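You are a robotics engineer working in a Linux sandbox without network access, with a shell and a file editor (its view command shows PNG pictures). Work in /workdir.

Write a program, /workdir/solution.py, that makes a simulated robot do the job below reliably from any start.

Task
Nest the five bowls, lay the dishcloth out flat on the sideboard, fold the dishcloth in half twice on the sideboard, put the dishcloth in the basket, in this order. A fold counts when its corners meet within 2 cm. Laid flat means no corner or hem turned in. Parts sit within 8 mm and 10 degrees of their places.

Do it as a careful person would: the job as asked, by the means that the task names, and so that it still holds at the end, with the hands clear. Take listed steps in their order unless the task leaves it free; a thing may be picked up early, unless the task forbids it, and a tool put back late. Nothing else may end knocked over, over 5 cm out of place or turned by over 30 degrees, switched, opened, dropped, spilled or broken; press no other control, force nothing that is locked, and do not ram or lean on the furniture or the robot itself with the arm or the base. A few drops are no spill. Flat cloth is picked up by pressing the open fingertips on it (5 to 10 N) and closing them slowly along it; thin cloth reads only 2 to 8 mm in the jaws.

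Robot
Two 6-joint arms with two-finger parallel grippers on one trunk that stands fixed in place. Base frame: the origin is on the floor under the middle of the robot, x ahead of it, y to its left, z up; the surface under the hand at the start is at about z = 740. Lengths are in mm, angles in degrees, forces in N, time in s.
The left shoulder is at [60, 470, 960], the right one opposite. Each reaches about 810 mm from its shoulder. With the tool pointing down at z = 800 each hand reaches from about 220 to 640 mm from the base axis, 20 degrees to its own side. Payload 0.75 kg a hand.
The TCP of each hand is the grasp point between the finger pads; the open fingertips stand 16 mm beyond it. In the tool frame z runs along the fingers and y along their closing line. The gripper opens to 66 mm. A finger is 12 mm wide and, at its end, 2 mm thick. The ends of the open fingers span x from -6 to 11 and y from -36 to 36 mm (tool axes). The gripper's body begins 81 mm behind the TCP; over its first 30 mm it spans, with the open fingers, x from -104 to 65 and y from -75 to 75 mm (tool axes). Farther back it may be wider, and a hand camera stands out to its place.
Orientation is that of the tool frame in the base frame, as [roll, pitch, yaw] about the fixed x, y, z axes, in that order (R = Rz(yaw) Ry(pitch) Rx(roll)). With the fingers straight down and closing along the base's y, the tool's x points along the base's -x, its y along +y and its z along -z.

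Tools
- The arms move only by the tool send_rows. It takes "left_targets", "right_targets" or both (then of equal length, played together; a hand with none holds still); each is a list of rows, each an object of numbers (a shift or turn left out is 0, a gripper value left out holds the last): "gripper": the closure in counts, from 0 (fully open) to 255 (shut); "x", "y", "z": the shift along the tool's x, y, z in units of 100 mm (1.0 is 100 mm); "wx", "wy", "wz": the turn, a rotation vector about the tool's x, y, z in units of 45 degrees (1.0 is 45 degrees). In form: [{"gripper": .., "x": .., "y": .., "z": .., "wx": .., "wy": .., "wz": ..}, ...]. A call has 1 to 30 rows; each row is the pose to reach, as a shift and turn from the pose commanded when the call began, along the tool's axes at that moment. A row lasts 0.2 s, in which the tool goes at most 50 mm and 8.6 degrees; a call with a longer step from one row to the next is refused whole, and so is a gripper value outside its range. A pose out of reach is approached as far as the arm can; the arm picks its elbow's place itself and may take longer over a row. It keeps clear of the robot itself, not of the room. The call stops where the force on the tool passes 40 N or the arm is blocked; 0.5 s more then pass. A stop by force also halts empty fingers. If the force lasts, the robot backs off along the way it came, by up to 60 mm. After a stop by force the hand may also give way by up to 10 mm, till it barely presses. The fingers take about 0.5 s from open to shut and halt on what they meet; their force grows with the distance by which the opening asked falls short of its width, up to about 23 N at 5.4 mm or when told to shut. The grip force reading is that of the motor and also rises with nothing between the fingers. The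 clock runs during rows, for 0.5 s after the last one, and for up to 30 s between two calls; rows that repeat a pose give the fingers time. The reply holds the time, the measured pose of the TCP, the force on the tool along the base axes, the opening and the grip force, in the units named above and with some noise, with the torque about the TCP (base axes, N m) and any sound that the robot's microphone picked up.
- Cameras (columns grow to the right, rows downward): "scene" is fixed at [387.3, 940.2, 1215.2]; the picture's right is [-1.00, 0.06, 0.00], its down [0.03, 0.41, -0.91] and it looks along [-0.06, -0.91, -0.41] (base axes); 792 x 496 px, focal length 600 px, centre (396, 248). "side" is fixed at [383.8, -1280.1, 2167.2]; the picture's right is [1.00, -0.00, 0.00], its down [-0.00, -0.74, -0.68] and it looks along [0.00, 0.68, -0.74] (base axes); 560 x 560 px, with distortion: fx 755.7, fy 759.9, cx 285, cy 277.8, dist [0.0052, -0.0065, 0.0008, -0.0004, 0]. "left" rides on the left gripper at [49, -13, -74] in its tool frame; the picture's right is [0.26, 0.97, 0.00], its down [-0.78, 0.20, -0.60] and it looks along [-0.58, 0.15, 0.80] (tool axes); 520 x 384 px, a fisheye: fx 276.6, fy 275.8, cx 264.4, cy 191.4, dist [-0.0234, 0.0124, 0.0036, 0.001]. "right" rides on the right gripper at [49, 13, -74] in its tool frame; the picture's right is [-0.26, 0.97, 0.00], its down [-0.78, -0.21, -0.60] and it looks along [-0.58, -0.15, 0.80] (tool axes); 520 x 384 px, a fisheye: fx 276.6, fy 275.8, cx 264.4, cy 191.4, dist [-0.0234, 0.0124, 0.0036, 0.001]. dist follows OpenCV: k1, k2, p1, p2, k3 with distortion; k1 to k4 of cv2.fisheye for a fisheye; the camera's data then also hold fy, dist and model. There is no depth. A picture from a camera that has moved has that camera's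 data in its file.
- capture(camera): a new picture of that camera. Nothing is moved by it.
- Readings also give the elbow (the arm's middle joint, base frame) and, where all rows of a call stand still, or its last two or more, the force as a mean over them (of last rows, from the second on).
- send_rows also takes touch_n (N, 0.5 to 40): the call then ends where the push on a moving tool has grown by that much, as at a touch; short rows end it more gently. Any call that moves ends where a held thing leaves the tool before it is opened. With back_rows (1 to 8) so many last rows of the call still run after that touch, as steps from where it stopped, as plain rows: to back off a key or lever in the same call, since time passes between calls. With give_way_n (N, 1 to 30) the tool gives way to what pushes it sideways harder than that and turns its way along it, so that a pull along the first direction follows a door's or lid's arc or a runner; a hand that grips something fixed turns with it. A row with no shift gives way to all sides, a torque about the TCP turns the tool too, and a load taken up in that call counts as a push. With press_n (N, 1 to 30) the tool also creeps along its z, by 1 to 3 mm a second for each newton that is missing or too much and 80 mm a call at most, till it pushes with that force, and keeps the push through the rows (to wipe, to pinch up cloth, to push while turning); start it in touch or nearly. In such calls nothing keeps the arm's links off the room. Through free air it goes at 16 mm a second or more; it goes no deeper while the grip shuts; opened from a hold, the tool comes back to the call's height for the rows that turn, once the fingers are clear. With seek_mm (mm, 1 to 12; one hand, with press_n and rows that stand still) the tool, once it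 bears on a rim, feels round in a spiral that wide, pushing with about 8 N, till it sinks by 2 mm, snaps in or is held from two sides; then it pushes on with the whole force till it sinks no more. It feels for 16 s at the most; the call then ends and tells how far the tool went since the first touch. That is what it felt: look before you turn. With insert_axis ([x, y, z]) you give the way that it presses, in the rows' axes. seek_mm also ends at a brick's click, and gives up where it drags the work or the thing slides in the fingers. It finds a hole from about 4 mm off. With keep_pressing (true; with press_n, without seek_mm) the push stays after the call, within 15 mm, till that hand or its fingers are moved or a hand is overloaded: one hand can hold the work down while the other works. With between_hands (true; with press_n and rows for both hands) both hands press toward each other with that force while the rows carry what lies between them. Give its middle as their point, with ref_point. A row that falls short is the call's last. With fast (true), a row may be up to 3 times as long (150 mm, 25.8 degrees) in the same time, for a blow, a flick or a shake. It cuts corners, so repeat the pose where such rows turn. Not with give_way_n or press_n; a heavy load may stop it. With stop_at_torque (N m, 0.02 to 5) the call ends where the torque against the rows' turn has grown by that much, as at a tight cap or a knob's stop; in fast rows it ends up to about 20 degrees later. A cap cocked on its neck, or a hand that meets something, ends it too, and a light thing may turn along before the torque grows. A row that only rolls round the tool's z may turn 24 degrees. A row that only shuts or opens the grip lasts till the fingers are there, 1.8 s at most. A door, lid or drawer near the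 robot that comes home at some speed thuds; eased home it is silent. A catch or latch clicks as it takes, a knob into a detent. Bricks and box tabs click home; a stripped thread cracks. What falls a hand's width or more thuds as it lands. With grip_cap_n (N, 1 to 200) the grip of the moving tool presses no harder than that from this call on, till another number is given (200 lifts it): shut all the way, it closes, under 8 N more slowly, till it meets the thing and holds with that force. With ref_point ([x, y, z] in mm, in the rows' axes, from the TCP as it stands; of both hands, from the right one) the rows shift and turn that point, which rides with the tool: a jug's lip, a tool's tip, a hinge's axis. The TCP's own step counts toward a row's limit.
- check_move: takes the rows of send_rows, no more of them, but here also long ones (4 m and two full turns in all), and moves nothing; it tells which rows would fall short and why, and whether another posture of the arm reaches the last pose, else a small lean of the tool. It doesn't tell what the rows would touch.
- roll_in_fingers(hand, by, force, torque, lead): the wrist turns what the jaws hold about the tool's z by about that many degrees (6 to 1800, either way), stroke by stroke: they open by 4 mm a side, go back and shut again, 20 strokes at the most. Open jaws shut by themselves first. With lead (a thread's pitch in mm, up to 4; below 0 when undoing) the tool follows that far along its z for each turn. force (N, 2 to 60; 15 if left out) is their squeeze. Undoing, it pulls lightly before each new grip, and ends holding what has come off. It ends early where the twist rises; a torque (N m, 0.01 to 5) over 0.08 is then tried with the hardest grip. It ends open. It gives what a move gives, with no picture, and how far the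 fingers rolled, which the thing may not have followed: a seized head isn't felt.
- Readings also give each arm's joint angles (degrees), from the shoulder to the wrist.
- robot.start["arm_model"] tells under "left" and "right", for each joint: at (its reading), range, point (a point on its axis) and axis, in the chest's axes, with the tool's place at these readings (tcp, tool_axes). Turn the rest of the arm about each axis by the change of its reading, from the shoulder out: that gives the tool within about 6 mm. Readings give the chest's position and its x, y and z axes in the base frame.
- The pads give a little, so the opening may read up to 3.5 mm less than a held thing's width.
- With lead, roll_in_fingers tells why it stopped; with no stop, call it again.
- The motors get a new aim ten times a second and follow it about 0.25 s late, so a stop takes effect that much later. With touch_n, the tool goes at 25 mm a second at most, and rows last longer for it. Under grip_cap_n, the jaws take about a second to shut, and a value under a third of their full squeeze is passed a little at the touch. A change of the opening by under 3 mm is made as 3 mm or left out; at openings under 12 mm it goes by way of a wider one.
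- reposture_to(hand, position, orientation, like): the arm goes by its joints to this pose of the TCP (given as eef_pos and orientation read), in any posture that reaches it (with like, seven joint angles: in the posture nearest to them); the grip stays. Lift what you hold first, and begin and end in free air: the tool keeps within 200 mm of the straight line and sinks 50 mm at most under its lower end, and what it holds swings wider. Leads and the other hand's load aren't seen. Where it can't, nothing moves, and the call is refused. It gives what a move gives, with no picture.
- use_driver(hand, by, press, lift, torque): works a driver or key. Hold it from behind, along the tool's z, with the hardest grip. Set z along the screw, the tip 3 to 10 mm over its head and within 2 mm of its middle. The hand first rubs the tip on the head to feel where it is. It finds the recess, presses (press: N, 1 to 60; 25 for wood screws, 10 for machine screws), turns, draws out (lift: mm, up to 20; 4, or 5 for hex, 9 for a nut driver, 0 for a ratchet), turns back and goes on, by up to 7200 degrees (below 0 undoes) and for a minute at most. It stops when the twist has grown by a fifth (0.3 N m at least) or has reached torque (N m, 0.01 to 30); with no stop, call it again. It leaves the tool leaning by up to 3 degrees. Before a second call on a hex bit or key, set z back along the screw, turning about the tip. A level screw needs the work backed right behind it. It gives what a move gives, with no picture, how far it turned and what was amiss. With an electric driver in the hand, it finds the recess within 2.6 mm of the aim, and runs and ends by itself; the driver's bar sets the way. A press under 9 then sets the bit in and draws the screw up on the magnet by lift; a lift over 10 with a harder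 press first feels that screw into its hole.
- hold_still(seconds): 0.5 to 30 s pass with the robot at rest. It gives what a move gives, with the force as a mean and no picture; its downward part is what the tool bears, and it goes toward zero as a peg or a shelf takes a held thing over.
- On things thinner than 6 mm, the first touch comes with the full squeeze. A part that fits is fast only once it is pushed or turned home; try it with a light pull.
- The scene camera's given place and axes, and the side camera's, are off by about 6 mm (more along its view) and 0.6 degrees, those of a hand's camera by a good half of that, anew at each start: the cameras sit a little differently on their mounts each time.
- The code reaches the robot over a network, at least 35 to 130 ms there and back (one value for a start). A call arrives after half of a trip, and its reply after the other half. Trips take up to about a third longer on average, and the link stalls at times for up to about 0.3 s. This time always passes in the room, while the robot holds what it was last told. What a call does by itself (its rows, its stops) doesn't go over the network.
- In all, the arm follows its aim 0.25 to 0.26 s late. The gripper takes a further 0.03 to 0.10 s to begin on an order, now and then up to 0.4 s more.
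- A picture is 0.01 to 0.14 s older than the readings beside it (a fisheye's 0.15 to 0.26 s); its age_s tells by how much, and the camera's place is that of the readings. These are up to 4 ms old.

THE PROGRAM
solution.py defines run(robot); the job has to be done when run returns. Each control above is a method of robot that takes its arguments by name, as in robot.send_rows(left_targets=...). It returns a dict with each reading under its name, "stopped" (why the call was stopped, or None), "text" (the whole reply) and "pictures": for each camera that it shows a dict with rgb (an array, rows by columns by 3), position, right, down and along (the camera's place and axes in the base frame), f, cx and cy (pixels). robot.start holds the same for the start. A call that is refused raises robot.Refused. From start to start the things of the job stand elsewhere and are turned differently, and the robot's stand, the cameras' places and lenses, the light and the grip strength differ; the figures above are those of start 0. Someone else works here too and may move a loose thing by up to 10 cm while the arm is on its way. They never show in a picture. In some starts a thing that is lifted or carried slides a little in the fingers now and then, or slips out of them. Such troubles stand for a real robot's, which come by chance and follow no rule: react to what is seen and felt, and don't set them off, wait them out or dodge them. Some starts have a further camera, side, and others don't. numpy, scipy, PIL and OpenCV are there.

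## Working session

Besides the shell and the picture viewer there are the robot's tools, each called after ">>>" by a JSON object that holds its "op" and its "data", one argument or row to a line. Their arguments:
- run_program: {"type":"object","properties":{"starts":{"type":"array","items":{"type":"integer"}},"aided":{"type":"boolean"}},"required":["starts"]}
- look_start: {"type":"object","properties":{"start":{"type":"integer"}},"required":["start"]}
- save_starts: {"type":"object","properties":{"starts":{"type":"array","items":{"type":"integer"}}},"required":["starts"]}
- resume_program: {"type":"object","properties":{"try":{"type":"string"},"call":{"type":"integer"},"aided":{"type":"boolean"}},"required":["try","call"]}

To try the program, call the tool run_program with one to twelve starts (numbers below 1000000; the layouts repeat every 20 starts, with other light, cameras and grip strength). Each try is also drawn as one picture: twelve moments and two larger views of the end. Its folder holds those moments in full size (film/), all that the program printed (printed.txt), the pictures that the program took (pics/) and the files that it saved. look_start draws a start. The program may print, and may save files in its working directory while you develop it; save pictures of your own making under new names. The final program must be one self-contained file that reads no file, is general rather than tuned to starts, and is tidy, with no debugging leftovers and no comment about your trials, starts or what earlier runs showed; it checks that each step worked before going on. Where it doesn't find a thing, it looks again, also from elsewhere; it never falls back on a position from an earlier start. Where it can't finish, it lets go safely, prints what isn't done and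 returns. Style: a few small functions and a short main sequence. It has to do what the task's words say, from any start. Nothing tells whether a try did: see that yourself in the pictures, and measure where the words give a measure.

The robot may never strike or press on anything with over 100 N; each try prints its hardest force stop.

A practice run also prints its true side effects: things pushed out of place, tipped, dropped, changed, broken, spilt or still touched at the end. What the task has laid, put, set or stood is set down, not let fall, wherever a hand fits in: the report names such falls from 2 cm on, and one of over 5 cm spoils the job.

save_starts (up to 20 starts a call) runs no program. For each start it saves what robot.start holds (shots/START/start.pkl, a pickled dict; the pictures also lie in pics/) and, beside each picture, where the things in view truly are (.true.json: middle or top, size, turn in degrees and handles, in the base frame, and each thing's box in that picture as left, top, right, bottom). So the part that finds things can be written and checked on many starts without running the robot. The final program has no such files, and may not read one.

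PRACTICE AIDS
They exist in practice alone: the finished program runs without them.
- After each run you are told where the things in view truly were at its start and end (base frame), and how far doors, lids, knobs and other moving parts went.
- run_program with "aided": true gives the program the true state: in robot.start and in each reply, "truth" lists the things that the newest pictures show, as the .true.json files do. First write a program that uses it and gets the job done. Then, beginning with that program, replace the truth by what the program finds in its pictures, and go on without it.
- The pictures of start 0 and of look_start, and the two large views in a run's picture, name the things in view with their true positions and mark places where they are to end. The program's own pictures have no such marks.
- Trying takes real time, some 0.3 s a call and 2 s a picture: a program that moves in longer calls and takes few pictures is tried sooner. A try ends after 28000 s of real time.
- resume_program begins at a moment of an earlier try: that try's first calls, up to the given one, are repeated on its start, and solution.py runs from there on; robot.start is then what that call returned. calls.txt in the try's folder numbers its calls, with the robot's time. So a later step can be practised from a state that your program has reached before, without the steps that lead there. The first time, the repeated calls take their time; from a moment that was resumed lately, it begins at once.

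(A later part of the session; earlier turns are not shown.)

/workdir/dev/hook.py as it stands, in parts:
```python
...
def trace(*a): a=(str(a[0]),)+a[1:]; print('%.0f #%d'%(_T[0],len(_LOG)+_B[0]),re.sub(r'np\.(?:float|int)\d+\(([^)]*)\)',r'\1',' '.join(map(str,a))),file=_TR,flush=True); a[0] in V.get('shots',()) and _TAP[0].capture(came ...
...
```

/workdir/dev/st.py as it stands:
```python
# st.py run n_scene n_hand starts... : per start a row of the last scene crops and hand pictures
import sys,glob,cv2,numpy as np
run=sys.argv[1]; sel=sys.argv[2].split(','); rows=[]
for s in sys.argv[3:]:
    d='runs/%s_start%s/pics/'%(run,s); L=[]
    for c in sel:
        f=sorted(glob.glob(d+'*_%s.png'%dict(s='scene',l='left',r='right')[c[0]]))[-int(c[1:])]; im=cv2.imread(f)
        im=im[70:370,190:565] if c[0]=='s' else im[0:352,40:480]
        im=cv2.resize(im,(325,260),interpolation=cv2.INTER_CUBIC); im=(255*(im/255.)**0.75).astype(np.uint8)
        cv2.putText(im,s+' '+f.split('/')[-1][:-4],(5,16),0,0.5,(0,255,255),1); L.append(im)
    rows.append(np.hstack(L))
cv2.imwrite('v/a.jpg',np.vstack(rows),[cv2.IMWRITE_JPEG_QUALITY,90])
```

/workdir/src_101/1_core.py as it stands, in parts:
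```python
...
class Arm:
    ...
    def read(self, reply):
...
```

>>> {"op": "run_program", "data": {
  "starts": [188,189,190,191,192,193,194,195,196,197,198,199],
  "aided": true
}}

```text
start 188: the program ran to its end; ended at 585 s after 382 calls; force stops 0; side effects: none; picture: runs/102_start188/film.png
truly, at the start (base frame, mm): blue prep bowl middle [350.0, 206.0, 765.0], turned -69.0 degrees; green prep bowl middle [558.0, 355.0, 763.0], turned -92.0 degrees; yellow prep bowl middle [393.0, 367.0, 761.0], turned -106.0 degrees; orange prep bowl middle [503.0, 128.0, 759.0], turned -60.0 degrees; red prep bowl middle [480.0, 223.0, 757.0], turned -98.0 degrees; dishcloth middle [417.0, -28.0, 753.0], its own corners [[337.0, 77.0, 741.0], [332.0, -116.0, 741.0], [520.0, -131.0, 751.0], [513.0, 60.0, 741.0]], 40% lying open; sideboard top [448.0, -30.0, 740.0], turned 90.0 degrees; cloth basket top [440.0, -355.0, 744.0], turned -90.0 degrees; basket middle [440.0, -355.0, 762.0], turned -90.0 degrees
truly, at the end (base frame, mm): blue prep bowl middle [352.0, 366.0, 765.0], turned -67.0 degrees; green prep bowl middle [353.0, 368.0, 767.0], turned -82.0 degrees; yellow prep bowl middle [354.0, 372.0, 769.0], turned -104.0 degrees; orange prep bowl middle [352.0, 369.0, 771.0], turned -106.0 degrees; red prep bowl middle [352.0, 367.0, 773.0], turned -94.0 degrees; dishcloth middle [473.0, -356.0, 755.0], its own corners [[528.0, -439.0, 748.0], [527.0, -432.0, 748.0], [519.0, -441.0, 747.0], [534.0, -433.0, 757.0]], 23% lying open; sideboard top [448.0, -30.0, 740.0], turned 90.0 degrees; cloth basket top [440.0, -355.0, 744.0], turned -90.0 degrees; basket middle [440.0, -355.0, 762.0], turned -90.0 degrees

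start 189: the program ran to its end; ended at 582 s after 407 calls; force stops 0; side effects: none; picture: runs/102_start189/film.png
truly, at the start (base frame, mm): blue prep bowl middle [341.0, 278.0, 765.0], turned -96.0 degrees; green prep bowl middle [551.0, 367.0, 763.0], turned -95.0 degrees; yellow prep bowl middle [439.0, 359.0, 761.0], turned -89.0 degrees; orange prep bowl middle [472.0, 264.0, 759.0], turned -90.0 degrees; red prep bowl middle [559.0, 148.0, 757.0], turned -79.0 degrees; dishcloth middle [417.0, -28.0, 753.0], its own corners [[337.0, 77.0, 741.0], [332.0, -116.0, 741.0], [520.0, -131.0, 751.0], [513.0, 60.0, 741.0]], 40% lying open; sideboard top [448.0, -30.0, 740.0], turned 90.0 degrees; cloth basket top [440.0, -355.0, 744.0], turned -90.0 degrees
truly, at the end (base frame, mm): blue prep bowl middle [340.0, 366.0, 765.0], turned -94.0 degrees; green prep bowl middle [340.0, 364.0, 767.0], turned -81.0 degrees; yellow prep bowl middle [338.0, 366.0, 769.0], turned -82.0 degrees; orange prep bowl middle [338.0, 369.0, 771.0], turned -94.0 degrees; red prep bowl middle [338.0, 367.0, 773.0], turned -124.0 degrees; dishcloth middle [459.0, -297.0, 762.0], its own corners [[491.0, -457.0, 745.0], [413.0, -248.0, 741.0], [404.0, -248.0, 741.0], [512.0, -435.0, 751.0]], 34% lying open; sideboard top [448.0, -30.0, 740.0], turned 90.0 degrees; cloth basket top [441.0, -355.0, 744.0], turned -90.0 degrees; basket middle [441.0, -355.0, 762.0], turned -90.0 degrees
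Not done: a fold did not come out even.

start 190: the program ran to its end; ended at 575 s after 396 calls; force stops 0; side effects: none; picture: runs/102_start190/film.png
truly, at the start (base frame, mm): blue prep bowl middle [324.0, 262.0, 765.0], turned -92.0 degrees; green prep bowl middle [546.0, 371.0, 763.0], turned -88.0 degrees; yellow prep bowl middle [426.0, 379.0, 761.0], turned -89.0 degrees; orange prep bowl middle [589.0, 123.0, 759.0], turned -88.0 degrees; red prep bowl middle [532.0, 274.0, 757.0], turned -73.0 degrees; dishcloth middle [417.0, -27.0, 753.0], its own corners [[337.0, 77.0, 741.0], [332.0, -116.0, 741.0], [520.0, -131.0, 751.0], [513.0, 61.0, 741.0]], 40% lying open; sideboard top [448.0, -30.0, 740.0], turned 90.0 degrees; cloth basket top [440.0, -355.0, 744.0], turned -90.0 degrees; basket middle [440.0, -355.0, 762.0], turned -90.0 degrees
truly, at the end (base frame, mm): blue prep bowl middle [323.0, 366.0, 765.0], turned -86.0 degrees; green prep bowl middle [321.0, 365.0, 767.0], turned -51.0 degrees; yellow prep bowl middle [320.0, 369.0, 769.0], turned -81.0 degrees; orange prep bowl middle [320.0, 366.0, 771.0], turned -140.0 degrees; red prep bowl middle [322.0, 370.0, 773.0], turned -55.0 degrees; dishcloth middle [472.0, -351.0, 754.0], its own corners [[547.0, -439.0, 745.0], [491.0, -405.0, 745.0], [553.0, -425.0, 745.0], [548.0, -434.0, 748.0]], 24% lying open; sideboard top [448.0, -30.0, 740.0], turned 90.0 degrees; cloth basket top [440.0, -355.0, 744.0], turned -90.0 degrees; basket middle [440.0, -355.0, 762.0], turned -90.0 degrees
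Not done: the dishcloth is not wholly in the basket.

start 191: the program ran to its end; ended at 586 s after 377 calls; force stops 0; side effects: none; picture: runs/102_start191/film.png
truly, at the start (base frame, mm): blue prep bowl middle [356.0, 245.0, 765.0], turned -89.0 degrees; green prep bowl middle [555.0, 349.0, 763.0], turned -82.0 degrees; yellow prep bowl middle [326.0, 363.0, 761.0], turned -91.0 degrees; orange prep bowl middle [484.0, 244.0, 759.0], turned -91.0 degrees; red prep bowl middle [562.0, 166.0, 757.0], turned -91.0 degrees; dishcloth middle [417.0, -27.0, 753.0], its own corners [[337.0, 77.0, 741.0], [332.0, -116.0, 741.0], [520.0, -131.0, 751.0], [513.0, 61.0, 741.0]], 40% lying open; sideboard top [448.0, -30.0, 740.0], turned 90.0 degrees; cloth basket top [440.0, -355.0, 744.0], turned -90.0 degrees; basket middle [440.0, -355.0, 762.0], turned -90.0 degrees
truly, at the end (base frame, mm): blue prep bowl middle [357.0, 367.0, 765.0], turned -87.0 degrees; green prep bowl middle [354.0, 367.0, 767.0], turned -70.0 degrees; yellow prep bowl middle [357.0, 370.0, 769.0], turned -92.0 degrees; orange prep bowl middle [358.0, 369.0, 771.0], turned -87.0 degrees; red prep bowl middle [357.0, 366.0, 773.0], turned -167.0 degrees; dishcloth middle [450.0, -298.0, 759.0], its own corners [[531.0, -447.0, 746.0], [503.0, -191.0, 743.0], [502.0, -192.0, 741.0], [528.0, -434.0, 748.0]], 31% lying open; sideboard top [448.0, -30.0, 740.0], turned 90.0 degrees; cloth basket top [440.0, -355.0, 744.0], turned -90.0 degrees; basket middle [440.0, -355.0, 762.0], turned -90.0 degrees
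Not done: a fold did not come out even.

start 192: the program ran to its end; ended at 569 s after 384 calls; force stops 0; side effects: none; picture: runs/102_start192/film.png
truly, at the start (base frame, mm): blue prep bowl middle [343.0, 242.0, 765.0], turned -107.0 degrees; green prep bowl middle [566.0, 363.0, 763.0], turned -101.0 degrees; yellow prep bowl middle [401.0, 369.0, 761.0], turned -70.0 degrees; orange prep bowl middle [475.0, 144.0, 759.0], turned -56.0 degrees; red prep bowl middle [582.0, 176.0, 757.0], turned -100.0 degrees; dishcloth middle [417.0, -28.0, 753.0], its own corners [[337.0, 77.0, 741.0], [332.0, -116.0, 741.0], [520.0, -131.0, 751.0], [513.0, 60.0, 741.0]], 40% lying open; sideboard top [448.0, -30.0, 740.0], turned 90.0 degrees; cloth basket top [440.0, -355.0, 744.0], turned -90.0 degrees; basket middle [440.0, -355.0, 762.0], turned -90.0 degrees
truly, at the end (base frame, mm): blue prep bowl middle [346.0, 366.0, 765.0], turned -107.0 degrees; green prep bowl middle [348.0, 365.0, 767.0], turned -88.0 degrees; yellow prep bowl middle [348.0, 368.0, 769.0], turned -68.0 degrees; orange prep bowl middle [345.0, 366.0, 771.0], turned -89.0 degrees; red prep bowl middle [345.0, 369.0, 773.0], turned -50.0 degrees; dishcloth middle [477.0, -274.0, 762.0], its own corners [[501.0, -444.0, 745.0], [474.0, -235.0, 743.0], [472.0, -229.0, 741.0], [505.0, -395.0, 788.0]], 34% lying open; sideboard top [448.0, -30.0, 740.0], turned 90.0 degrees; cloth basket top [440.0, -355.0, 744.0], turned -90.0 degrees; basket middle [440.0, -355.0, 762.0], turned -90.0 degrees
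Not done: a fold did not come out even.

start 193: the program ran to its end; ended at 407 s after 269 calls; force stops 0; side effects: none; picture: runs/102_start193/film.png
truly, at the start (base frame, mm): blue prep bowl middle [351.0, 196.0, 765.0], turned -73.0 degrees; green prep bowl middle [561.0, 363.0, 763.0], turned -86.0 degrees; yellow prep bowl middle [393.0, 359.0, 761.0], turned -106.0 degrees; orange prep bowl middle [473.0, 212.0, 759.0], turned -88.0 degrees; red prep bowl middle [583.0, 139.0, 757.0], turned -56.0 degrees; dishcloth middle [417.0, -28.0, 753.0], its own corners [[337.0, 77.0, 741.0], [332.0, -116.0, 741.0], [520.0, -131.0, 751.0], [513.0, 60.0, 741.0]], 40% lying open; sideboard top [448.0, -30.0, 740.0], turned 90.0 degrees; cloth basket top [440.0, -355.0, 744.0], turned -90.0 degrees; basket middle [440.0, -355.0, 762.0], turned -90.0 degrees
truly, at the end (base frame, mm): blue prep bowl middle [353.0, 366.0, 765.0], turned -75.0 degrees; green prep bowl middle [355.0, 367.0, 767.0], turned -75.0 degrees; yellow prep bowl middle [355.0, 371.0, 769.0], turned -110.0 degrees; orange prep bowl middle [353.0, 368.0, 771.0], turned -85.0 degrees; red prep bowl middle [354.0, 370.0, 773.0], turned -31.0 degrees; dishcloth middle [419.0, -51.0, 743.0], its own corners [[476.0, 134.0, 741.0], [485.0, -227.0, 741.0], [481.0, -226.0, 743.0], [479.0, 129.0, 743.0]], 51% lying open; sideboard top [448.0, -30.0, 740.0], turned 90.0 degrees; cloth basket top [440.0, -355.0, 744.0], turned -90.0 degrees
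Not done: the fingers did not catch the dishcloth.

start 194: the program ran to its end; ended at 619 s after 402 calls; force stops 0; side effects: none; picture: runs/102_start194/film.png
truly, at the start (base frame, mm): blue prep bowl middle [333.0, 201.0, 765.0], turned -99.0 degrees; green prep bowl middle [572.0, 353.0, 763.0], turned -90.0 degrees; yellow prep bowl middle [464.0, 382.0, 761.0], turned -90.0 degrees; orange prep bowl middle [504.0, 166.0, 759.0], turned -80.0 degrees; red prep bowl middle [545.0, 249.0, 757.0], turned -77.0 degrees; dishcloth middle [417.0, -28.0, 753.0], its own corners [[337.0, 77.0, 741.0], [332.0, -116.0, 741.0], [520.0, -131.0, 751.0], [513.0, 60.0, 741.0]], 40% lying open; sideboard top [448.0, -30.0, 740.0], turned 90.0 degrees; cloth basket top [440.0, -355.0, 744.0], turned -90.0 degrees; basket middle [440.0, -355.0, 762.0], turned -90.0 degrees
truly, at the end (base frame, mm): blue prep bowl middle [334.0, 364.0, 765.0], turned -101.0 degrees; green prep bowl middle [335.0, 364.0, 767.0], turned -61.0 degrees; yellow prep bowl middle [335.0, 367.0, 769.0], turned -90.0 degrees; orange prep bowl middle [333.0, 363.0, 771.0], turned -113.0 degrees; red prep bowl middle [334.0, 366.0, 773.0], turned -56.0 degrees; dishcloth middle [472.0, -378.0, 755.0], its own corners [[554.0, -421.0, 750.0], [554.0, -431.0, 745.0], [537.0, -442.0, 745.0], [554.0, -409.0, 748.0]], 21% lying open; sideboard top [448.0, -30.0, 740.0], turned 90.0 degrees; cloth basket top [440.0, -355.0, 744.0], turned -90.0 degrees; basket middle [440.0, -355.0, 762.0], turned -90.0 degrees
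Not done: the dishcloth is not wholly in the basket.

start 195: the program ran to its end; ended at 560 s after 378 calls; force stops 0; side effects: none; picture: runs/102_start195/film.png
truly, at the start (base frame, mm): blue prep bowl middle [358.0, 226.0, 765.0], turned -93.0 degrees; green prep bowl middle [552.0, 358.0, 763.0], turned -93.0 degrees; yellow prep bowl middle [417.0, 358.0, 761.0], turned -78.0 degrees; orange prep bowl middle [481.0, 238.0, 759.0], turned -82.0 degrees; red prep bowl middle [537.0, 131.0, 757.0], turned -105.0 degrees; dishcloth middle [417.0, -28.0, 753.0], its own corners [[337.0, 77.0, 741.0], [332.0, -116.0, 741.0], [520.0, -131.0, 751.0], [513.0, 60.0, 741.0]], 40% lying open; sideboard top [448.0, -30.0, 740.0], turned 90.0 degrees; cloth basket top [440.0, -355.0, 744.0], turned -90.0 degrees
truly, at the end (base frame, mm): blue prep bowl middle [358.0, 365.0, 765.0], turned -94.0 degrees; green prep bowl middle [360.0, 364.0, 767.0], turned -93.0 degrees; yellow prep bowl middle [360.0, 368.0, 769.0], turned -80.0 degrees; orange prep bowl middle [360.0, 369.0, 771.0], turned -81.0 degrees; red prep bowl middle [357.0, 365.0, 773.0], turned -161.0 degrees; dishcloth middle [469.0, -355.0, 753.0], its own corners [[544.0, -442.0, 745.0], [542.0, -424.0, 747.0], [538.0, -434.0, 745.0], [533.0, -440.0, 752.0]], 24% lying open; sideboard top [448.0, -30.0, 740.0], turned 90.0 degrees; cloth basket top [440.0, -355.0, 744.0], turned -90.0 degrees; basket middle [440.0, -355.0, 762.0], turned -90.0 degrees

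start 196: the program ran to its end; ended at 521 s after 366 calls; force stops 0; side effects: none; picture: runs/102_start196/film.png
truly, at the start (base frame, mm): blue prep bowl middle [324.0, 319.0, 765.0], turned -90.0 degrees; green prep bowl middle [577.0, 352.0, 763.0], turned -91.0 degrees; yellow prep bowl middle [469.0, 342.0, 761.0], turned -87.0 degrees; orange prep bowl middle [527.0, 145.0, 759.0], turned -78.0 degrees; red prep bowl middle [475.0, 245.0, 757.0], turned -107.0 degrees; dishcloth middle [417.0, -28.0, 753.0], its own corners [[337.0, 77.0, 741.0], [332.0, -116.0, 741.0], [520.0, -131.0, 751.0], [513.0, 60.0, 741.0]], 40% lying open; sideboard top [448.0, -30.0, 740.0], turned 90.0 degrees; cloth basket top [440.0, -355.0, 744.0], turned -90.0 degrees; basket middle [440.0, -355.0, 762.0], turned -90.0 degrees
truly, at the end (base frame, mm): blue prep bowl middle [324.0, 370.0, 765.0], turned -86.0 degrees; green prep bowl middle [324.0, 366.0, 767.0], turned -166.0 degrees; yellow prep bowl middle [323.0, 370.0, 769.0], turned -80.0 degrees; orange prep bowl middle [321.0, 371.0, 771.0], turned -127.0 degrees; red prep bowl middle [321.0, 367.0, 773.0], turned -96.0 degrees; dishcloth middle [416.0, -103.0, 746.0], its own corners [[455.0, -200.0, 744.0], [451.0, -204.0, 743.0], [446.0, -204.0, 741.0], [447.0, -197.0, 749.0]], 27% lying open; sideboard top [448.0, -30.0, 740.0], turned 90.0 degrees; cloth basket top [440.0, -355.0, 744.0], turned -90.0 degrees; basket middle [440.0, -355.0, 762.0], turned -90.0 degrees
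Not done: a fold did not come out even.

start 197: the program ran to its end; ended at 555 s after 376 calls; force stops 0; side effects: none; picture: runs/102_start197/film.png
truly, at the start (base frame, mm): blue prep bowl middle [339.0, 253.0, 765.0], turned -93.0 degrees; green prep bowl middle [581.0, 360.0, 763.0], turned -88.0 degrees; yellow prep bowl middle [468.0, 363.0, 761.0], turned -84.0 degrees; orange prep bowl middle [554.0, 143.0, 759.0], turned -82.0 degrees; red prep bowl middle [483.0, 228.0, 757.0], turned -91.0 degrees; dishcloth middle [417.0, -28.0, 753.0], its own corners [[337.0, 77.0, 741.0], [332.0, -116.0, 741.0], [520.0, -131.0, 751.0], [513.0, 60.0, 741.0]], 40% lying open; sideboard top [448.0, -30.0, 740.0], turned 90.0 degrees; cloth basket top [440.0, -355.0, 744.0], turned -90.0 degrees; basket middle [440.0, -355.0, 762.0], turned -90.0 degrees
truly, at the end (base frame, mm): blue prep bowl middle [340.0, 370.0, 765.0], turned -94.0 degrees; green prep bowl middle [340.0, 373.0, 767.0], turned -61.0 degrees; yellow prep bowl middle [340.0, 376.0, 769.0], turned -88.0 degrees; orange prep bowl middle [342.0, 374.0, 771.0], turned -142.0 degrees; red prep bowl middle [341.0, 371.0, 773.0], turned -70.0 degrees; dishcloth middle [475.0, -352.0, 756.0], its own corners [[540.0, -432.0, 747.0], [528.0, -420.0, 747.0], [530.0, -423.0, 745.0], [543.0, -418.0, 747.0]], 21% lying open; sideboard top [448.0, -30.0, 740.0], turned 90.0 degrees; cloth basket top [440.0, -355.0, 744.0], turned -90.0 degrees; basket middle [440.0, -355.0, 762.0], turned -90.0 degrees

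start 198: the program ran to its end; ended at 506 s after 350 calls; force stops 0; side effects: none; picture: runs/102_start198/film.png
truly, at the start (base frame, mm): blue prep bowl middle [361.0, 168.0, 765.0], turned -100.0 degrees; green prep bowl middle [542.0, 361.0, 763.0], turned -95.0 degrees; yellow prep bowl middle [396.0, 384.0, 761.0], turned -90.0 degrees; orange prep bowl middle [585.0, 124.0, 759.0], turned -90.0 degrees; red prep bowl middle [557.0, 233.0, 757.0], turned -62.0 degrees; dishcloth middle [417.0, -28.0, 753.0], its own corners [[337.0, 77.0, 741.0], [332.0, -116.0, 741.0], [520.0, -131.0, 751.0], [513.0, 60.0, 741.0]], 40% lying open; sideboard top [448.0, -30.0, 740.0], turned 90.0 degrees; cloth basket top [440.0, -355.0, 744.0], turned -90.0 degrees; basket middle [440.0, -355.0, 762.0], turned -90.0 degrees
truly, at the end (base frame, mm): blue prep bowl middle [364.0, 364.0, 765.0], turned -101.0 degrees; green prep bowl middle [364.0, 364.0, 767.0], turned -103.0 degrees; yellow prep bowl middle [363.0, 368.0, 769.0], turned -89.0 degrees; orange prep bowl middle [363.0, 366.0, 771.0], turned -154.0 degrees; red prep bowl middle [365.0, 367.0, 773.0], turned -68.0 degrees; dishcloth middle [422.0, -102.0, 746.0], its own corners [[415.0, -206.0, 741.0], [423.0, -200.0, 742.0], [417.0, -200.0, 741.0], [415.0, -207.0, 743.0]], 27% lying open; sideboard top [448.0, -30.0, 740.0], turned 90.0 degrees; cloth basket top [440.0, -355.0, 744.0], turned -90.0 degrees; basket middle [440.0, -355.0, 762.0], turned -90.0 degrees
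Not done: a fold did not come out even.

start 199: the program ran to its end; ended at 560 s after 376 calls; force stops 0; side effects: none; picture: runs/102_start199/film.png
truly, at the start (base frame, mm): blue prep bowl middle [338.0, 182.0, 765.0], turned -87.0 degrees; green prep bowl middle [546.0, 363.0, 763.0], turned -88.0 degrees; yellow prep bowl middle [428.0, 353.0, 761.0], turned -83.0 degrees; orange prep bowl middle [547.0, 136.0, 759.0], turned -61.0 degrees; red prep bowl middle [499.0, 254.0, 757.0], turned -76.0 degrees; dishcloth middle [417.0, -28.0, 753.0], its own corners [[337.0, 77.0, 741.0], [332.0, -116.0, 741.0], [520.0, -131.0, 751.0], [513.0, 60.0, 741.0]], 40% lying open; sideboard top [448.0, -30.0, 740.0], turned 90.0 degrees; cloth basket top [440.0, -355.0, 744.0], turned -90.0 degrees; basket middle [440.0, -355.0, 762.0], turned -90.0 degrees
truly, at the end (base frame, mm): blue prep bowl middle [339.0, 367.0, 765.0], turned -87.0 degrees; green prep bowl middle [341.0, 369.0, 767.0], turned -69.0 degrees; yellow prep bowl middle [340.0, 373.0, 769.0], turned -84.0 degrees; orange prep bowl middle [340.0, 372.0, 771.0], turned -115.0 degrees; red prep bowl middle [340.0, 370.0, 773.0], turned -96.0 degrees; dishcloth middle [471.0, -351.0, 752.0], its own corners [[544.0, -440.0, 746.0], [540.0, -429.0, 746.0], [537.0, -431.0, 745.0], [532.0, -437.0, 753.0]], 26% lying open; sideboard top [448.0, -30.0, 740.0], turned 90.0 degrees; cloth basket top [440.0, -355.0, 744.0], turned -90.0 degrees; basket middle [440.0, -355.0, 762.0], turned -90.0 degrees
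```

```bash
cd /workdir; python3 dev/row.py V,fold1,in:t,turn:N,low:c,dabbed:c 102 | cut -c1-200; python3 dev/row.py V,slid,over:t,beak:t,beak,down,free,dab10,dab20 102 | cut -c1-250; grep -h OUTLINE runs/102_start{196,198,195,199,188}/trace.txt | grep SPREAD | cut -c1-75
```

```text
102 188 138,25,'hang' - fol(3,-4|2,2) in2.3[[12,21],[11,16]] tur(4,-4|NR 466,100) low25.5 -4,-5 -1,9 4,5 0,-10 dab12.4 2,2 -4,3 0,0 3,-6
102 189 138,22,'low' - fol(3,-1|3,3) in2.5[[15,20],[12,12]] tur(6,-1|NR 487,94) low36.2 3,-11 -8,13 -1,12 5,-15 dab18.4 2,10 -6,-6 0,-8 4,4
102 190 134,25,'mid' - fol(2,-2|4,1) in2.6[[14,21],[14,16]] tur(29,-21|NR 466,107) low50.2 5,-10 -22,22 9,1 8,-13 dab55.9 9,-6 -28,20 3,-1 17,-13
102 191 134,22,'hang' - fol(2,-3|1,0) in2.4[[11,24],[11,15]] tur(1,-4|NR 454,92) low33.0 0,-7 -3,12 -1,9 3,-15 dab34.2 -3,18 5,-11 6,-15 -8,7
102 192 138,25,'low' - fol(2,-2|3,2) in2.5[[10,26],[12,18]] tur(-1,2|NR 467,87) low31.0 -1,-5 -1,7 -2,8 3,-11 dab31.8 -4,18 4,-13 2,-12 -2,6
102 193 138,22,'mid' - fol(3,-5|-4,1) - - - -
102 194 134,25,'hang' - fol(5,-3|3,-1) in2.8[[12,25],[15,15]] tur(3,-6|NR 456,96) low28.3 -5,-2 0,10 4,4 1,-10 dab13.6 -2,2 2,0 6,-5 -5,2
102 195 134,22,'low' - fol(2,-3|2,-1) in2.4[[16,19],[17,10]] tur(7,-5|NR 496,107) low30.6 0,-6 -4,12 3,8 1,-14 dab18.4 3,0 -7,5 0,2 5,-8
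102 196 138,25,'mid' - fol(5,-2|-2,1) in2.2[[8,30],[13,16]] tur(2,-4|NR 447,101) low25.4 -5,-1 2,9 4,5 -1,-12 dab11.2 -4,4 3,2 5,-2 -3,-4
102 197 138,22,'hang' - fol(0,-2|2,2) in2.7[[11,26],[13,19]] tur(24,-23|NR 452,110) low32.1 -2,-1 -10,14 12,-8 2,-6 dab33.3 1,5 -13,9 12,-13 1,0
102 198 134,25,'low' - fol(1,-2|2,-1) in2.5[[9,25],[11,18]] tur(5,-5|NR 467,92) low28.3 -4,-5 0,10 5,5 0,-9 dab9.4 2,2 -6,2 0,-3 4,0
102 199 134,22,'mid' - fol(1,-2|2,1) in2.5[[14,19],[13,11]] tur(5,-5|NR 460,100) low28.2 0,-5 -2,11 2,7 0,-12 dab19.3 3,1 -6,6 -1,2 5,-9
102 188 138,25,'hang' - sli13.9 ove-89[[0,-22],[6,-17],[2,-19],[-7,-17]] bea2.8[[-2,-15,1],[0,-10,2],[-1,-12,7],[-2,-4,23]] bea24.6 dow33.8 fre26.0 dab19.3 dab19.7
102 189 138,22,'low' - sli18.7 ove-88[[7,-20],[6,-1],[1,-5],[-1,-15]] bea2.9[[5,-34,-2],[5,-11,-2],[2,-15,-3],[9,-29,-1]] bea23.0 dow(20,29|-9,0) fre(25,27|-9,0) dab(20,16|-9,0) dab(21,22|-9,0)
102 190 134,25,'mid' - sli56.9 ove-93[[4,-17],[49,-4],[14,-14],[-6,-18]] bea2.9[[-2,-19,6],[25,-6,-2],[0,-13,7],[1,-7,17]] bea31.0 dow62.4 fre63.5 dab65.3 dab65.5
102 191 134,22,'hang' - sli33.6 ove-85[[2,-27],[-24,-11],[-27,-10],[-2,-15]] bea2.7[[1,-27,14],[-8,-8,0],[-9,-7,-2],[1,-17,14]] bea27.5 dow(-8,7|-1,-1) fre(-5,10|-1,-1) dab(-4,11|-1,-1) dab(-3,13|-1,-1)
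102 192 138,25,'low' - sli34.0 ove-76[[9,-26],[-21,-10],[-19,-10],[-2,-19]] bea1.8[[3,-16,10],[-5,5,1],[-3,4,-1],[-3,6,29]] bea30.1 dow(-16,17|-2,6) fre(-4,10|-2,6) dab(8,10|-2,6) dab(4,49|-2,6)
102 193 138,22,'mid' - - - - - - - - -
102 194 134,25,'hang' - sli14.6 ove-90[[5,-19],[2,-20],[-4,-18],[10,-17]] bea4.0[[2,-11,31],[4,-18,3],[1,-21,2],[4,-6,26]] bea30.7 dow39.9 fre38.3 dab37.3 dab37.2
102 195 134,22,'low' - sli19.7 ove-98[[3,-16],[15,-12],[8,-14],[-4,-11]] bea2.7[[0,-14,6],[2,-4,5],[0,-9,5],[1,-5,12]] bea10.9 dow9.9 fre21.4 dab16.9 dab19.0
102 196 138,25,'mid' - sli10.7 - - - - - - -
102 197 138,22,'hang' - sli34.1 ove-94[[6,-12],[20,-4],[-14,-6],[2,-8]] bea3.2[[1,-10,0],[2,4,0],[3,1,-2],[3,3,1]] bea14.0 dow15.1 fre13.6 dab14.2 dab17.0
102 198 134,25,'low' - sli10.7 - - - - - - -
102 199 134,22,'mid' - sli19.9 ove-92[[-1,-15],[10,-11],[4,-12],[-9,-8]] bea2.5[[-2,-13,8],[-1,-5,0],[-1,-6,-1],[-2,-1,19]] bea20.6 dow22.0 fre19.1 dab13.3 dab14.2
518 #364 OUTLINE [ 402. -126.] [186. 200.] 57 27356 | SPREAD 10.7 at [450, 
503 #348 OUTLINE [ 404. -107.] [191. 190.] 37 26520 | SPREAD 10.7 at [418, 
503 #338 OUTLINE [419. -95.] [151. 189.] 37 25305 | SPREAD 19.7 at [420, -2
558 #376 OUTLINE [ 470. -349.] [150. 180.] 76 21665 | SPREAD 19.0 at [539, 
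506 #346 OUTLINE [417. -99.] [152. 187.] 43 24935 | SPREAD 19.9 at [423, -2
558 #374 OUTLINE [ 472. -348.] [151. 185.] 74 23468 | SPREAD 14.2 at [538, 
511 #344 OUTLINE [417. -96.] [148. 191.] 46 24830 | SPREAD 13.9 at [428, -2
582 #380 OUTLINE [ 472. -355.] [153. 165.] 83 20787 | SPREAD 19.7 at [527, 
```

```bash
cd /workdir; python3 dev/st.py 102 s3,s2,s1,r1 195 199 188 189; sed -n '/crease/,$p' runs/102_start193/trace.txt | cut -c1-200
```

```text
386 #256 crease [393.6 126.5 740. ] [345.1 108.5 745. ] | GAPS [3, -5, 2] [-4, 1, 2] NL [476, 135, 741] NR [485, -227, 741] top 771 open 0.51
403 #267 scooped 0.0 [-1.7  1.3  1. ] | GAPS [3, -5, 2] [-4, 1, 2] NL [476, 134, 741] NR [485, -227, 741] top 771 open 0.50
403 #267 UNFINISHED the fingers did not catch the dishcloth
```

View /workdir/v/a.jpg

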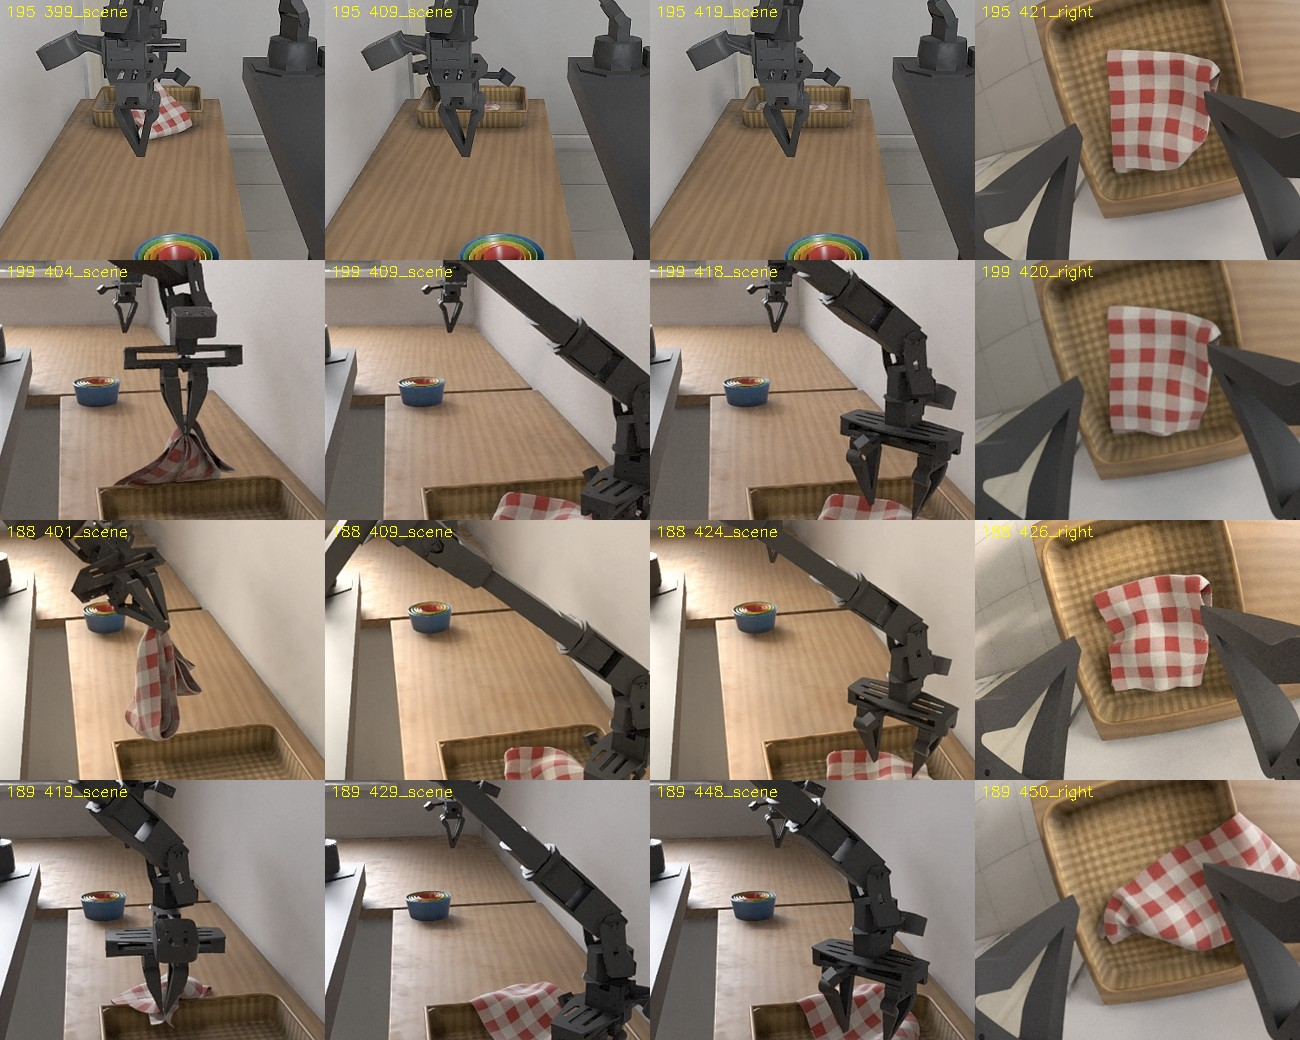

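```bash
cd /workdir; cat > dev/ab.py <<'E'
import re,glob,sys,numpy as np
keys=sys.argv[1].split(',')
for r in sorted(sum([glob.glob('runs/%s_start*'%b) for b in sys.argv[2:]],[])):
    t=open(r+'/trace.txt').read(); out=[]; ref=None
    for k in keys:
        m=re.findall(r'#\d+ '+k+r' .*SPREAD (\S+) at (\[.*?\]) (\[\[.*\]\]) top (\d+)',t)
        if not m: continue
        m=m[0]; T=np.array(eval(m[1]))+np.array(eval(m[2]))
        if ref is None: ref=T[[1,2]].mean(0).round(); out.append('base %d,%d'%tuple(ref[:2]))
        T=T-ref; out.append('%s y %d %d|%d %d z %d %d top%d'%(k[:3],T[3,1],T[0,1],T[1,1],T[2,1],T[3,2],T[0,2],int(m[3])-740))
    if out: print(r[-3:],*out,sep='; ')
E
python3 dev/ab.py low,rfree,out,dabbed 101 102; python3 dev/row.py hang1:t,hang1,turn:t,turn,spread:t,spread 101 102 | sed 's/^\(... ...\) [^ ]*/\1/'
```

```text
176; base 461,110; low y -13 -7|0 1 z 21 22 top39; rfr y -14 -8|-2 0 z 20 21 top37; out y -4 6|2 3 z 5 2 top37; dab y -4 8|2 4 z 5 2 top36
177; base 484,98; low y -13 -9|3 -2 z 22 22 top38; rfr y -13 -8|1 -4 z 24 25 top30; out y -2 2|2 -2 z 3 1 top30; dab y -2 3|2 -3 z 3 1 top30
178; base 478,98; low y -19 -13|3 -3 z 19 21 top39; rfr y -18 -12|-3 -10 z 19 20 top37; out y -3 4|1 -6 z 8 2 top38; dab y -2 5|2 -5 z 6 2 top38
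179; base 474,103; low y -15 -12|1 -1 z 20 20 top37; rfr y -17 -11|9 7 z 24 24 top36; out y -2 4|12 9 z 11 2 top36; dab y 3 5|11 9 z 4 2 top36
180; base 491,108; low y -25 -19|0 -1 z 12 14 top38; rfr y -26 -20|2 1 z 16 16 top37; out y -10 -7|5 3 z 25 11 top38; dab y -8 0|3 2 z 10 2 top37
181; base 480,100; low y -19 -12|2 -3 z 22 24 top45; rfr y -19 -10|4 -2 z 22 24 top40; out y 23 26|6 1 z 13 -1 top35; dab y 30 40|7 2 z 1 -1 top34
182; base 467,99; low y -17 -11|1 -1 z 22 23 top39; rfr y -17 -9|4 2 z 21 22 top39; out y 13 7|7 4 z 6 2 top40; dab y 17 9|7 5 z 2 0 top39
183; base 466,88; low y -21 -15|3 -3 z 19 21 top41; rfr y -22 -15|6 0 z 20 22 top40; out y -1 3|10 5 z 5 -1 top40; dab y 2 0|10 4 z 3 1 top40
184; base 470,108; low y -13 -9|2 -1 z 22 22 top40; rfr y -12 -8|4 0 z 22 22 top40; out y 4 6|4 2 z 9 2 top40; dab y 4 8|5 2 z 7 2 top39
185; base 508,94; low y -27 -20|8 -8 z 19 19 top33; rfr y -27 -20|8 -8 z 18 19 top40; out y -6 -6|10 -6 z 10 1 top41; dab y -4 -5|11 -5 z 1 -1 top42
186; base 448,111; low y -23 -17|3 -3 z 22 24 top34; rfr y -23 -17|4 -3 z 22 24 top27; out y 5 11|6 -1 z 13 -1 top25; dab y 11 24|6 0 z 3 -1 top25
187; base 470,92; low y -23 -15|2 -3 z 19 23 top40; rfr y -24 -14|2 -4 z 19 23 top41; out y -10 0|4 0 z 6 2 top41; dab y -10 0|4 0 z 7 3 top41
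188; base 466,97; low y -17 -12|2 -2 z 18 19 top39; rfr y -18 -12|2 -1 z 20 21 top41; out y -5 3|5 1 z 5 0 top41; dab y -5 3|4 1 z 5 0 top41
189; base 482,102; low y -28 -24|0 -1 z 20 20 top49; rfr y -28 -24|0 -2 z 19 20 top47; out y 8 12|9 8 z 8 -1 top32; dab y 16 22|6 4 z 2 0 top36
190; base 482,96; low y -25 -22|10 -11 z 20 20 top32; rfr y -26 -23|9 -13 z 21 20 top36; out y -20 -13|13 -7 z 4 -2 top34; dab y -19 -12|14 -7 z 3 -1 top35
191; base 449,98; low y -26 -18|1 -2 z 19 22 top44; rfr y -25 -17|1 -2 z 18 21 top41; out y 13 16|5 1 z 11 0 top41; dab y 24 35|6 2 z 1 -1 top40
192; base 460,92; low y -18 -12|0 1 z 24 24 top42; rfr y -18 -10|2 2 z 24 26 top41; out y 15 16|4 6 z 13 -1 top40; dab y 24 36|5 6 z 1 -1 top40
194; base 453,97; low y -17 -9|3 -3 z 21 23 top32; rfr y -18 -11|2 -5 z 20 24 top33; out y 4 7|5 -1 z 16 0 top32; dab y 6 6|4 -1 z 4 1 top32
195; base 500,110; low y -24 -16|2 -2 z 18 21 top38; rfr y -22 -14|1 -2 z 18 22 top38; out y -11 -3|1 -2 z 5 0 top38; dab y -11 -3|2 -1 z 5 0 top38
196; base 448,98; low y -19 -8|2 -2 z 15 22 top42; rfr y -20 -8|2 -2 z 16 24 top37; out y -5 4|3 -2 z 14 1 top38; dab y -4 4|2 -2 z 5 2 top35
197; base 463,92; low y -9 -4|11 -11 z 22 22 top39; rfr y -8 -2|12 -11 z 23 23 top38; out y 6 10|16 -8 z 9 1 top38; dab y 5 10|14 -8 z 7 0 top38
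198; base 468,92; low y -17 -13|2 -3 z 22 23 top46; rfr y -16 -8|2 -2 z 22 23 top34; out y -6 2|3 -2 z 10 2 top34; dab y 0 2|2 -3 z 2 0 top34
199; base 460,98; low y -21 -14|2 -2 z 17 19 top41; rfr y -20 -14|2 -2 z 16 18 top39; out y -12 -2|4 0 z 4 0 top40; dab y -11 -1|4 0 z 5 0 top39
101 176 han han(4,-7|-1,-16) tur[449.-80.885.] tur(4,-7|7,2) spr104 spr(4,-6|1,-3)
101 177 han han(2,-4|-1,-20) tur[471.-80.886.] tur(2,-4|3,-5) spr124 spr(2,-5|1,1)
101 178 han han(3,-6|5,-27) tur[467.-84.886.] tur(3,-6|8,-6) spr123 spr(4,-6|2,0)
101 179 han han(4,-4|0,-14) tur[467.-82.887.] tur(4,-4|2,-3) spr125 spr(4,-5|3,0)
101 180 han han(5,-6|-8,-20) tur[460.-84.885.] tur(5,-6|1,-1) spr119 spr(5,-6|2,1)
101 181 han han(4,-7|-8,-17) tur[466.-81.886.] tur(4,-7|4,-5) spr121 spr(5,-7|1,-1)
101 182 han han(5,-6|-2,-23) tur[467.-84.884.] tur(5,-6|0,-3) spr124 spr(4,-7|0,1)
101 183 han han(3,-6|1,-29) tur[462.-81.884.] tur(2,-7|7,-6) spr117 spr(3,-7|4,3)
101 184 han han(0,-5|-1,-14) tur[472.-78.879.] tur(0,-5|4,-4) spr125 spr(1,-5|1,0)
101 185 han han(2,-6|14,-9) tur[468.-81.892.] tur(0,-8|26,-16) spr124 spr(3,-6|2,1)
101 186 han han(6,-6|-5,-27) tur[464.-81.884.] tur(7,-7|4,-7) spr117 spr(7,-6|2,-1)
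101 187 han han(4,-8|-2,-17) tur[464.-82.888.] tur(4,-9|8,-5) spr118 spr(5,-9|1,-1)
102 188 han han(5,-5|-1,-23) tur[467.-83.878.] tur(4,-5|4,-4) spr124 spr(4,-5|1,2)
102 189 han han(0,-4|5,-18) tur[466.-81.877.] tur(1,-4|6,-1) spr122 spr(1,-4|3,3)
102 190 han han(4,-4|6,-17) tur[466.-84.872.] tur(3,-4|29,-21) spr124 spr(4,-4|3,2)
102 191 han han(2,-7|7,-28) tur[464.-83.877.] tur(2,-7|1,-4) spr118 spr(2,-8|1,0)
102 192 han han(6,-5|-5,-13) tur[468.-80.880.] tur(6,-5|-1,2) spr120 spr(5,-5|3,1)
102 193 - - - - - -
102 194 han han(8,-6|-1,-18) tur[468.-81.872.] tur(8,-8|3,-6) spr123 spr(8,-8|3,-1)
102 195 han han(1,-7|2,-15) tur[465.-82.871.] tur(2,-8|7,-5) spr123 spr(2,-8|2,0)
102 196 han han(5,-10|-8,-48) tur[470.-81.878.] tur(5,-11|2,-4) spr122 spr(6,-11|-2,0)
102 197 han han(6,-5|4,-21) tur[469.-80.881.] tur(5,-4|24,-23) spr121 spr(5,-5|1,1)
102 198 han han(6,-5|1,-11) tur[467.-81.869.] tur(5,-5|5,-5) spr123 spr(5,-5|2,-1)
102 199 han han(1,-7|2,-33) tur[462.-83.876.] tur(0,-7|5,-5) spr119 spr(0,-6|1,1)
```

```bash
cd /workdir; cat > dev/t28.py <<'E'
import pickle,re,sys,numpy as np
for r in sys.argv[1:]:
    d='runs/'+r.replace('_','_start'); LOG,_=pickle.load(open(d+'/log.pkl','rb')); t=open(d+'/trace.txt').read()
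    lab={int(m[0]):m[1] for m in re.findall(r'#(\d+) (hang|turn|hover|low|rfree|pinned|out|dabbed) ',t)}
    a=[k for k,v in lab.items() if v=='hang'][-1]; b=[k for k,v in lab.items() if v=='dabbed'][0]; out=[]
    for i in range(a,b+1):
        c=next((x for x in LOG[i-1][2].get('truth',[]) if x['name']=='dishcloth'),None)
        if c is None: continue
        if r==sys.argv[1] and i==a: print(c)
        T=np.array(c['own_corners']); k='middle'
        out.append('%s%d,%d/%d'%(lab.get(i,'')[:3],T[[1,2],1].mean(),c[k][1],c[k][2]-740))
    print(r,*out)
E
python3 dev/t28.py 102_191 102_192 102_189 101_181 102_188 102_198 102_195
```

```text
{'name': 'dishcloth', 'centre': [410.0, 187.0, 927.0], 'corners': [[357.0, 200.0, 1098.0], [338.0, 164.0, 750.0], [471.0, 175.0, 1063.0], [461.0, 218.0, 753.0]], 'top_z': 1102.0, 'own_corners': [[477.0, 203.0, 1092.0], [461.0, 218.0, 753.0], [468.0, 190.0, 749.0], [479.0, 196.0, 1087.0]], 'lies_open': 0.06}Traceback (most recent call last):
  File "/workdir/dev/t28.py", line 11, in <module>
    out.append('%s%d,%d/%d'%(lab.get(i,'')[:3],T[[1,2],1].mean(),c[k][1],c[k][2]-740))
                                                                 ~^^^
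KeyError: 'middle'
```

```bash
cd /workdir; python3 - <<'E'
s=open('dev/t28.py').read()
s=s.replace("        if r==sys.argv[1] and i==a: print(c)\n","").replace("k='middle'","k='centre'; C=np.array(c['corners']); b0=T[[1,2],1].mean()")
s=s.replace("""out.append('%s%d,%d/%d'%(lab.get(i,'')[:3],T[[1,2],1].mean(),c[k][1],c[k][2]-740))""","""e='%d,%d,%d'%(b0,c[k][1]-b0,c['top_z']-740); lo=C[np.argsort(C[:,0])]
        if i in lab: out.append('%s %s %s'%(lab[i][:3],e,(C-[0,b0,740]).astype(int).tolist() if lab[i] in('hover','low','out') else ''))""")
open('dev/t28.py','w').write(s)
E
python3 dev/t28.py 102_191 102_192 102_189 101_181 102_188 102_198 102_195 | tr -d ' ' | sed 's/\(tur\|hov\|low\|rfr\|pin\|out\|dab\)/ \1/g'
```

```text
102_191han204,-17,362 tur90,-134,163 hov90,-78,89[[318,-1,1],[337,-146,24],[470,-164,1],[498,-13,78]] low97,-82,44[[313,-8,1],[340,-168,28],[473,-162,2],[448,1,3]] rfr97,-77,41 pin97,-76,42 out101,-76,41[[313,3,6],[334,-163,28],[467,-163,1],[448,13,2]] dab102,-76,40
102_192han187,1,362 tur88,-128,168 hov88,-73,89[[337,-141,18],[468,-166,18],[501,-13,81],[330,12,1]] low92,-77,42[[324,5,1],[336,-151,12],[469,-162,1],[459,0,1]] rfr93,-76,41 pin95,-76,40 out97,-74,40[[324,3,1],[339,-153,10],[471,-163,1],[463,11,1]] dab97,-73,40
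102_189han211,-24,349 tur93,-127,155 hov93,-74,80[[337,-130,8],[484,-163,19],[493,0,1],[361,22,1]] hov93,-71,79[[342,-124,21],[483,-164,18],[526,-20,74],[361,22,1]] low101,-78,49[[339,-142,6],[489,-160,18],[485,0,1],[351,12,1]] rfr101,-73,47 pin100,-70,32 out110,-76,32[[351,0,1],[360,-147,6],[508,-159,18],[491,0,10]] dab106,-78,36
101_181han177,16,362 tur96,-128,165 hov96,-75,83[[342,-144,28],[477,-165,1],[482,2,3],[351,18,1]] hov96,-71,84[[347,-133,25],[477,-165,1],[516,-9,78],[351,18,1]] low99,-73,45[[343,-145,6],[479,-164,2],[479,2,4],[349,14,1]] rfr101,-71,40 pin100,-70,41 out103,-68,35[[348,14,1],[345,-143,6],[481,-162,1],[478,22,1]] dab104,-68,34
102_188han191,-1,356 tur98,-133,159 hov98,-82,81[[336,-145,7],[467,-181,4],[499,-27,76],[334,13,1]] low97,-82,39[[332,-160,14],[467,-177,10],[469,-2,1],[332,14,1]] rfr97,-81,41 pin97,-80,41 out99,-80,41[[335,-156,19],[467,-182,1],[471,0,2],[333,11,1]] dab99,-80,41
102_198han185,4,364 tur89,-126,162 hov90,-74,86[[338,-139,22],[466,-165,1],[501,-18,78],[336,14,1]] low91,-75,46[[335,-155,20],[466,-166,1],[471,-2,1],[335,13,1]] rfr91,-71,34 pin91,-71,34 out92,-71,34[[336,-150,21],[466,-165,1],[473,-2,1],[336,14,1]] dab91,-70,34
102_195han211,-16,353 tur104,-130,153 hov104,-80,79[[351,-148,13],[482,-181,1],[503,-2,1],[369,26,1]] hov110,-82,79[[358,-134,21],[492,-182,1],[536,-33,76],[368,18,1]] low110,-81,38[[363,-154,16],[494,-181,1],[503,-2,1],[368,18,1]] rfr109,-79,38 pin109,-79,38 out109,-78,38[[363,-152,17],[494,-181,1],[505,-2,2],[367,18,1]] dab110,-79,38
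```

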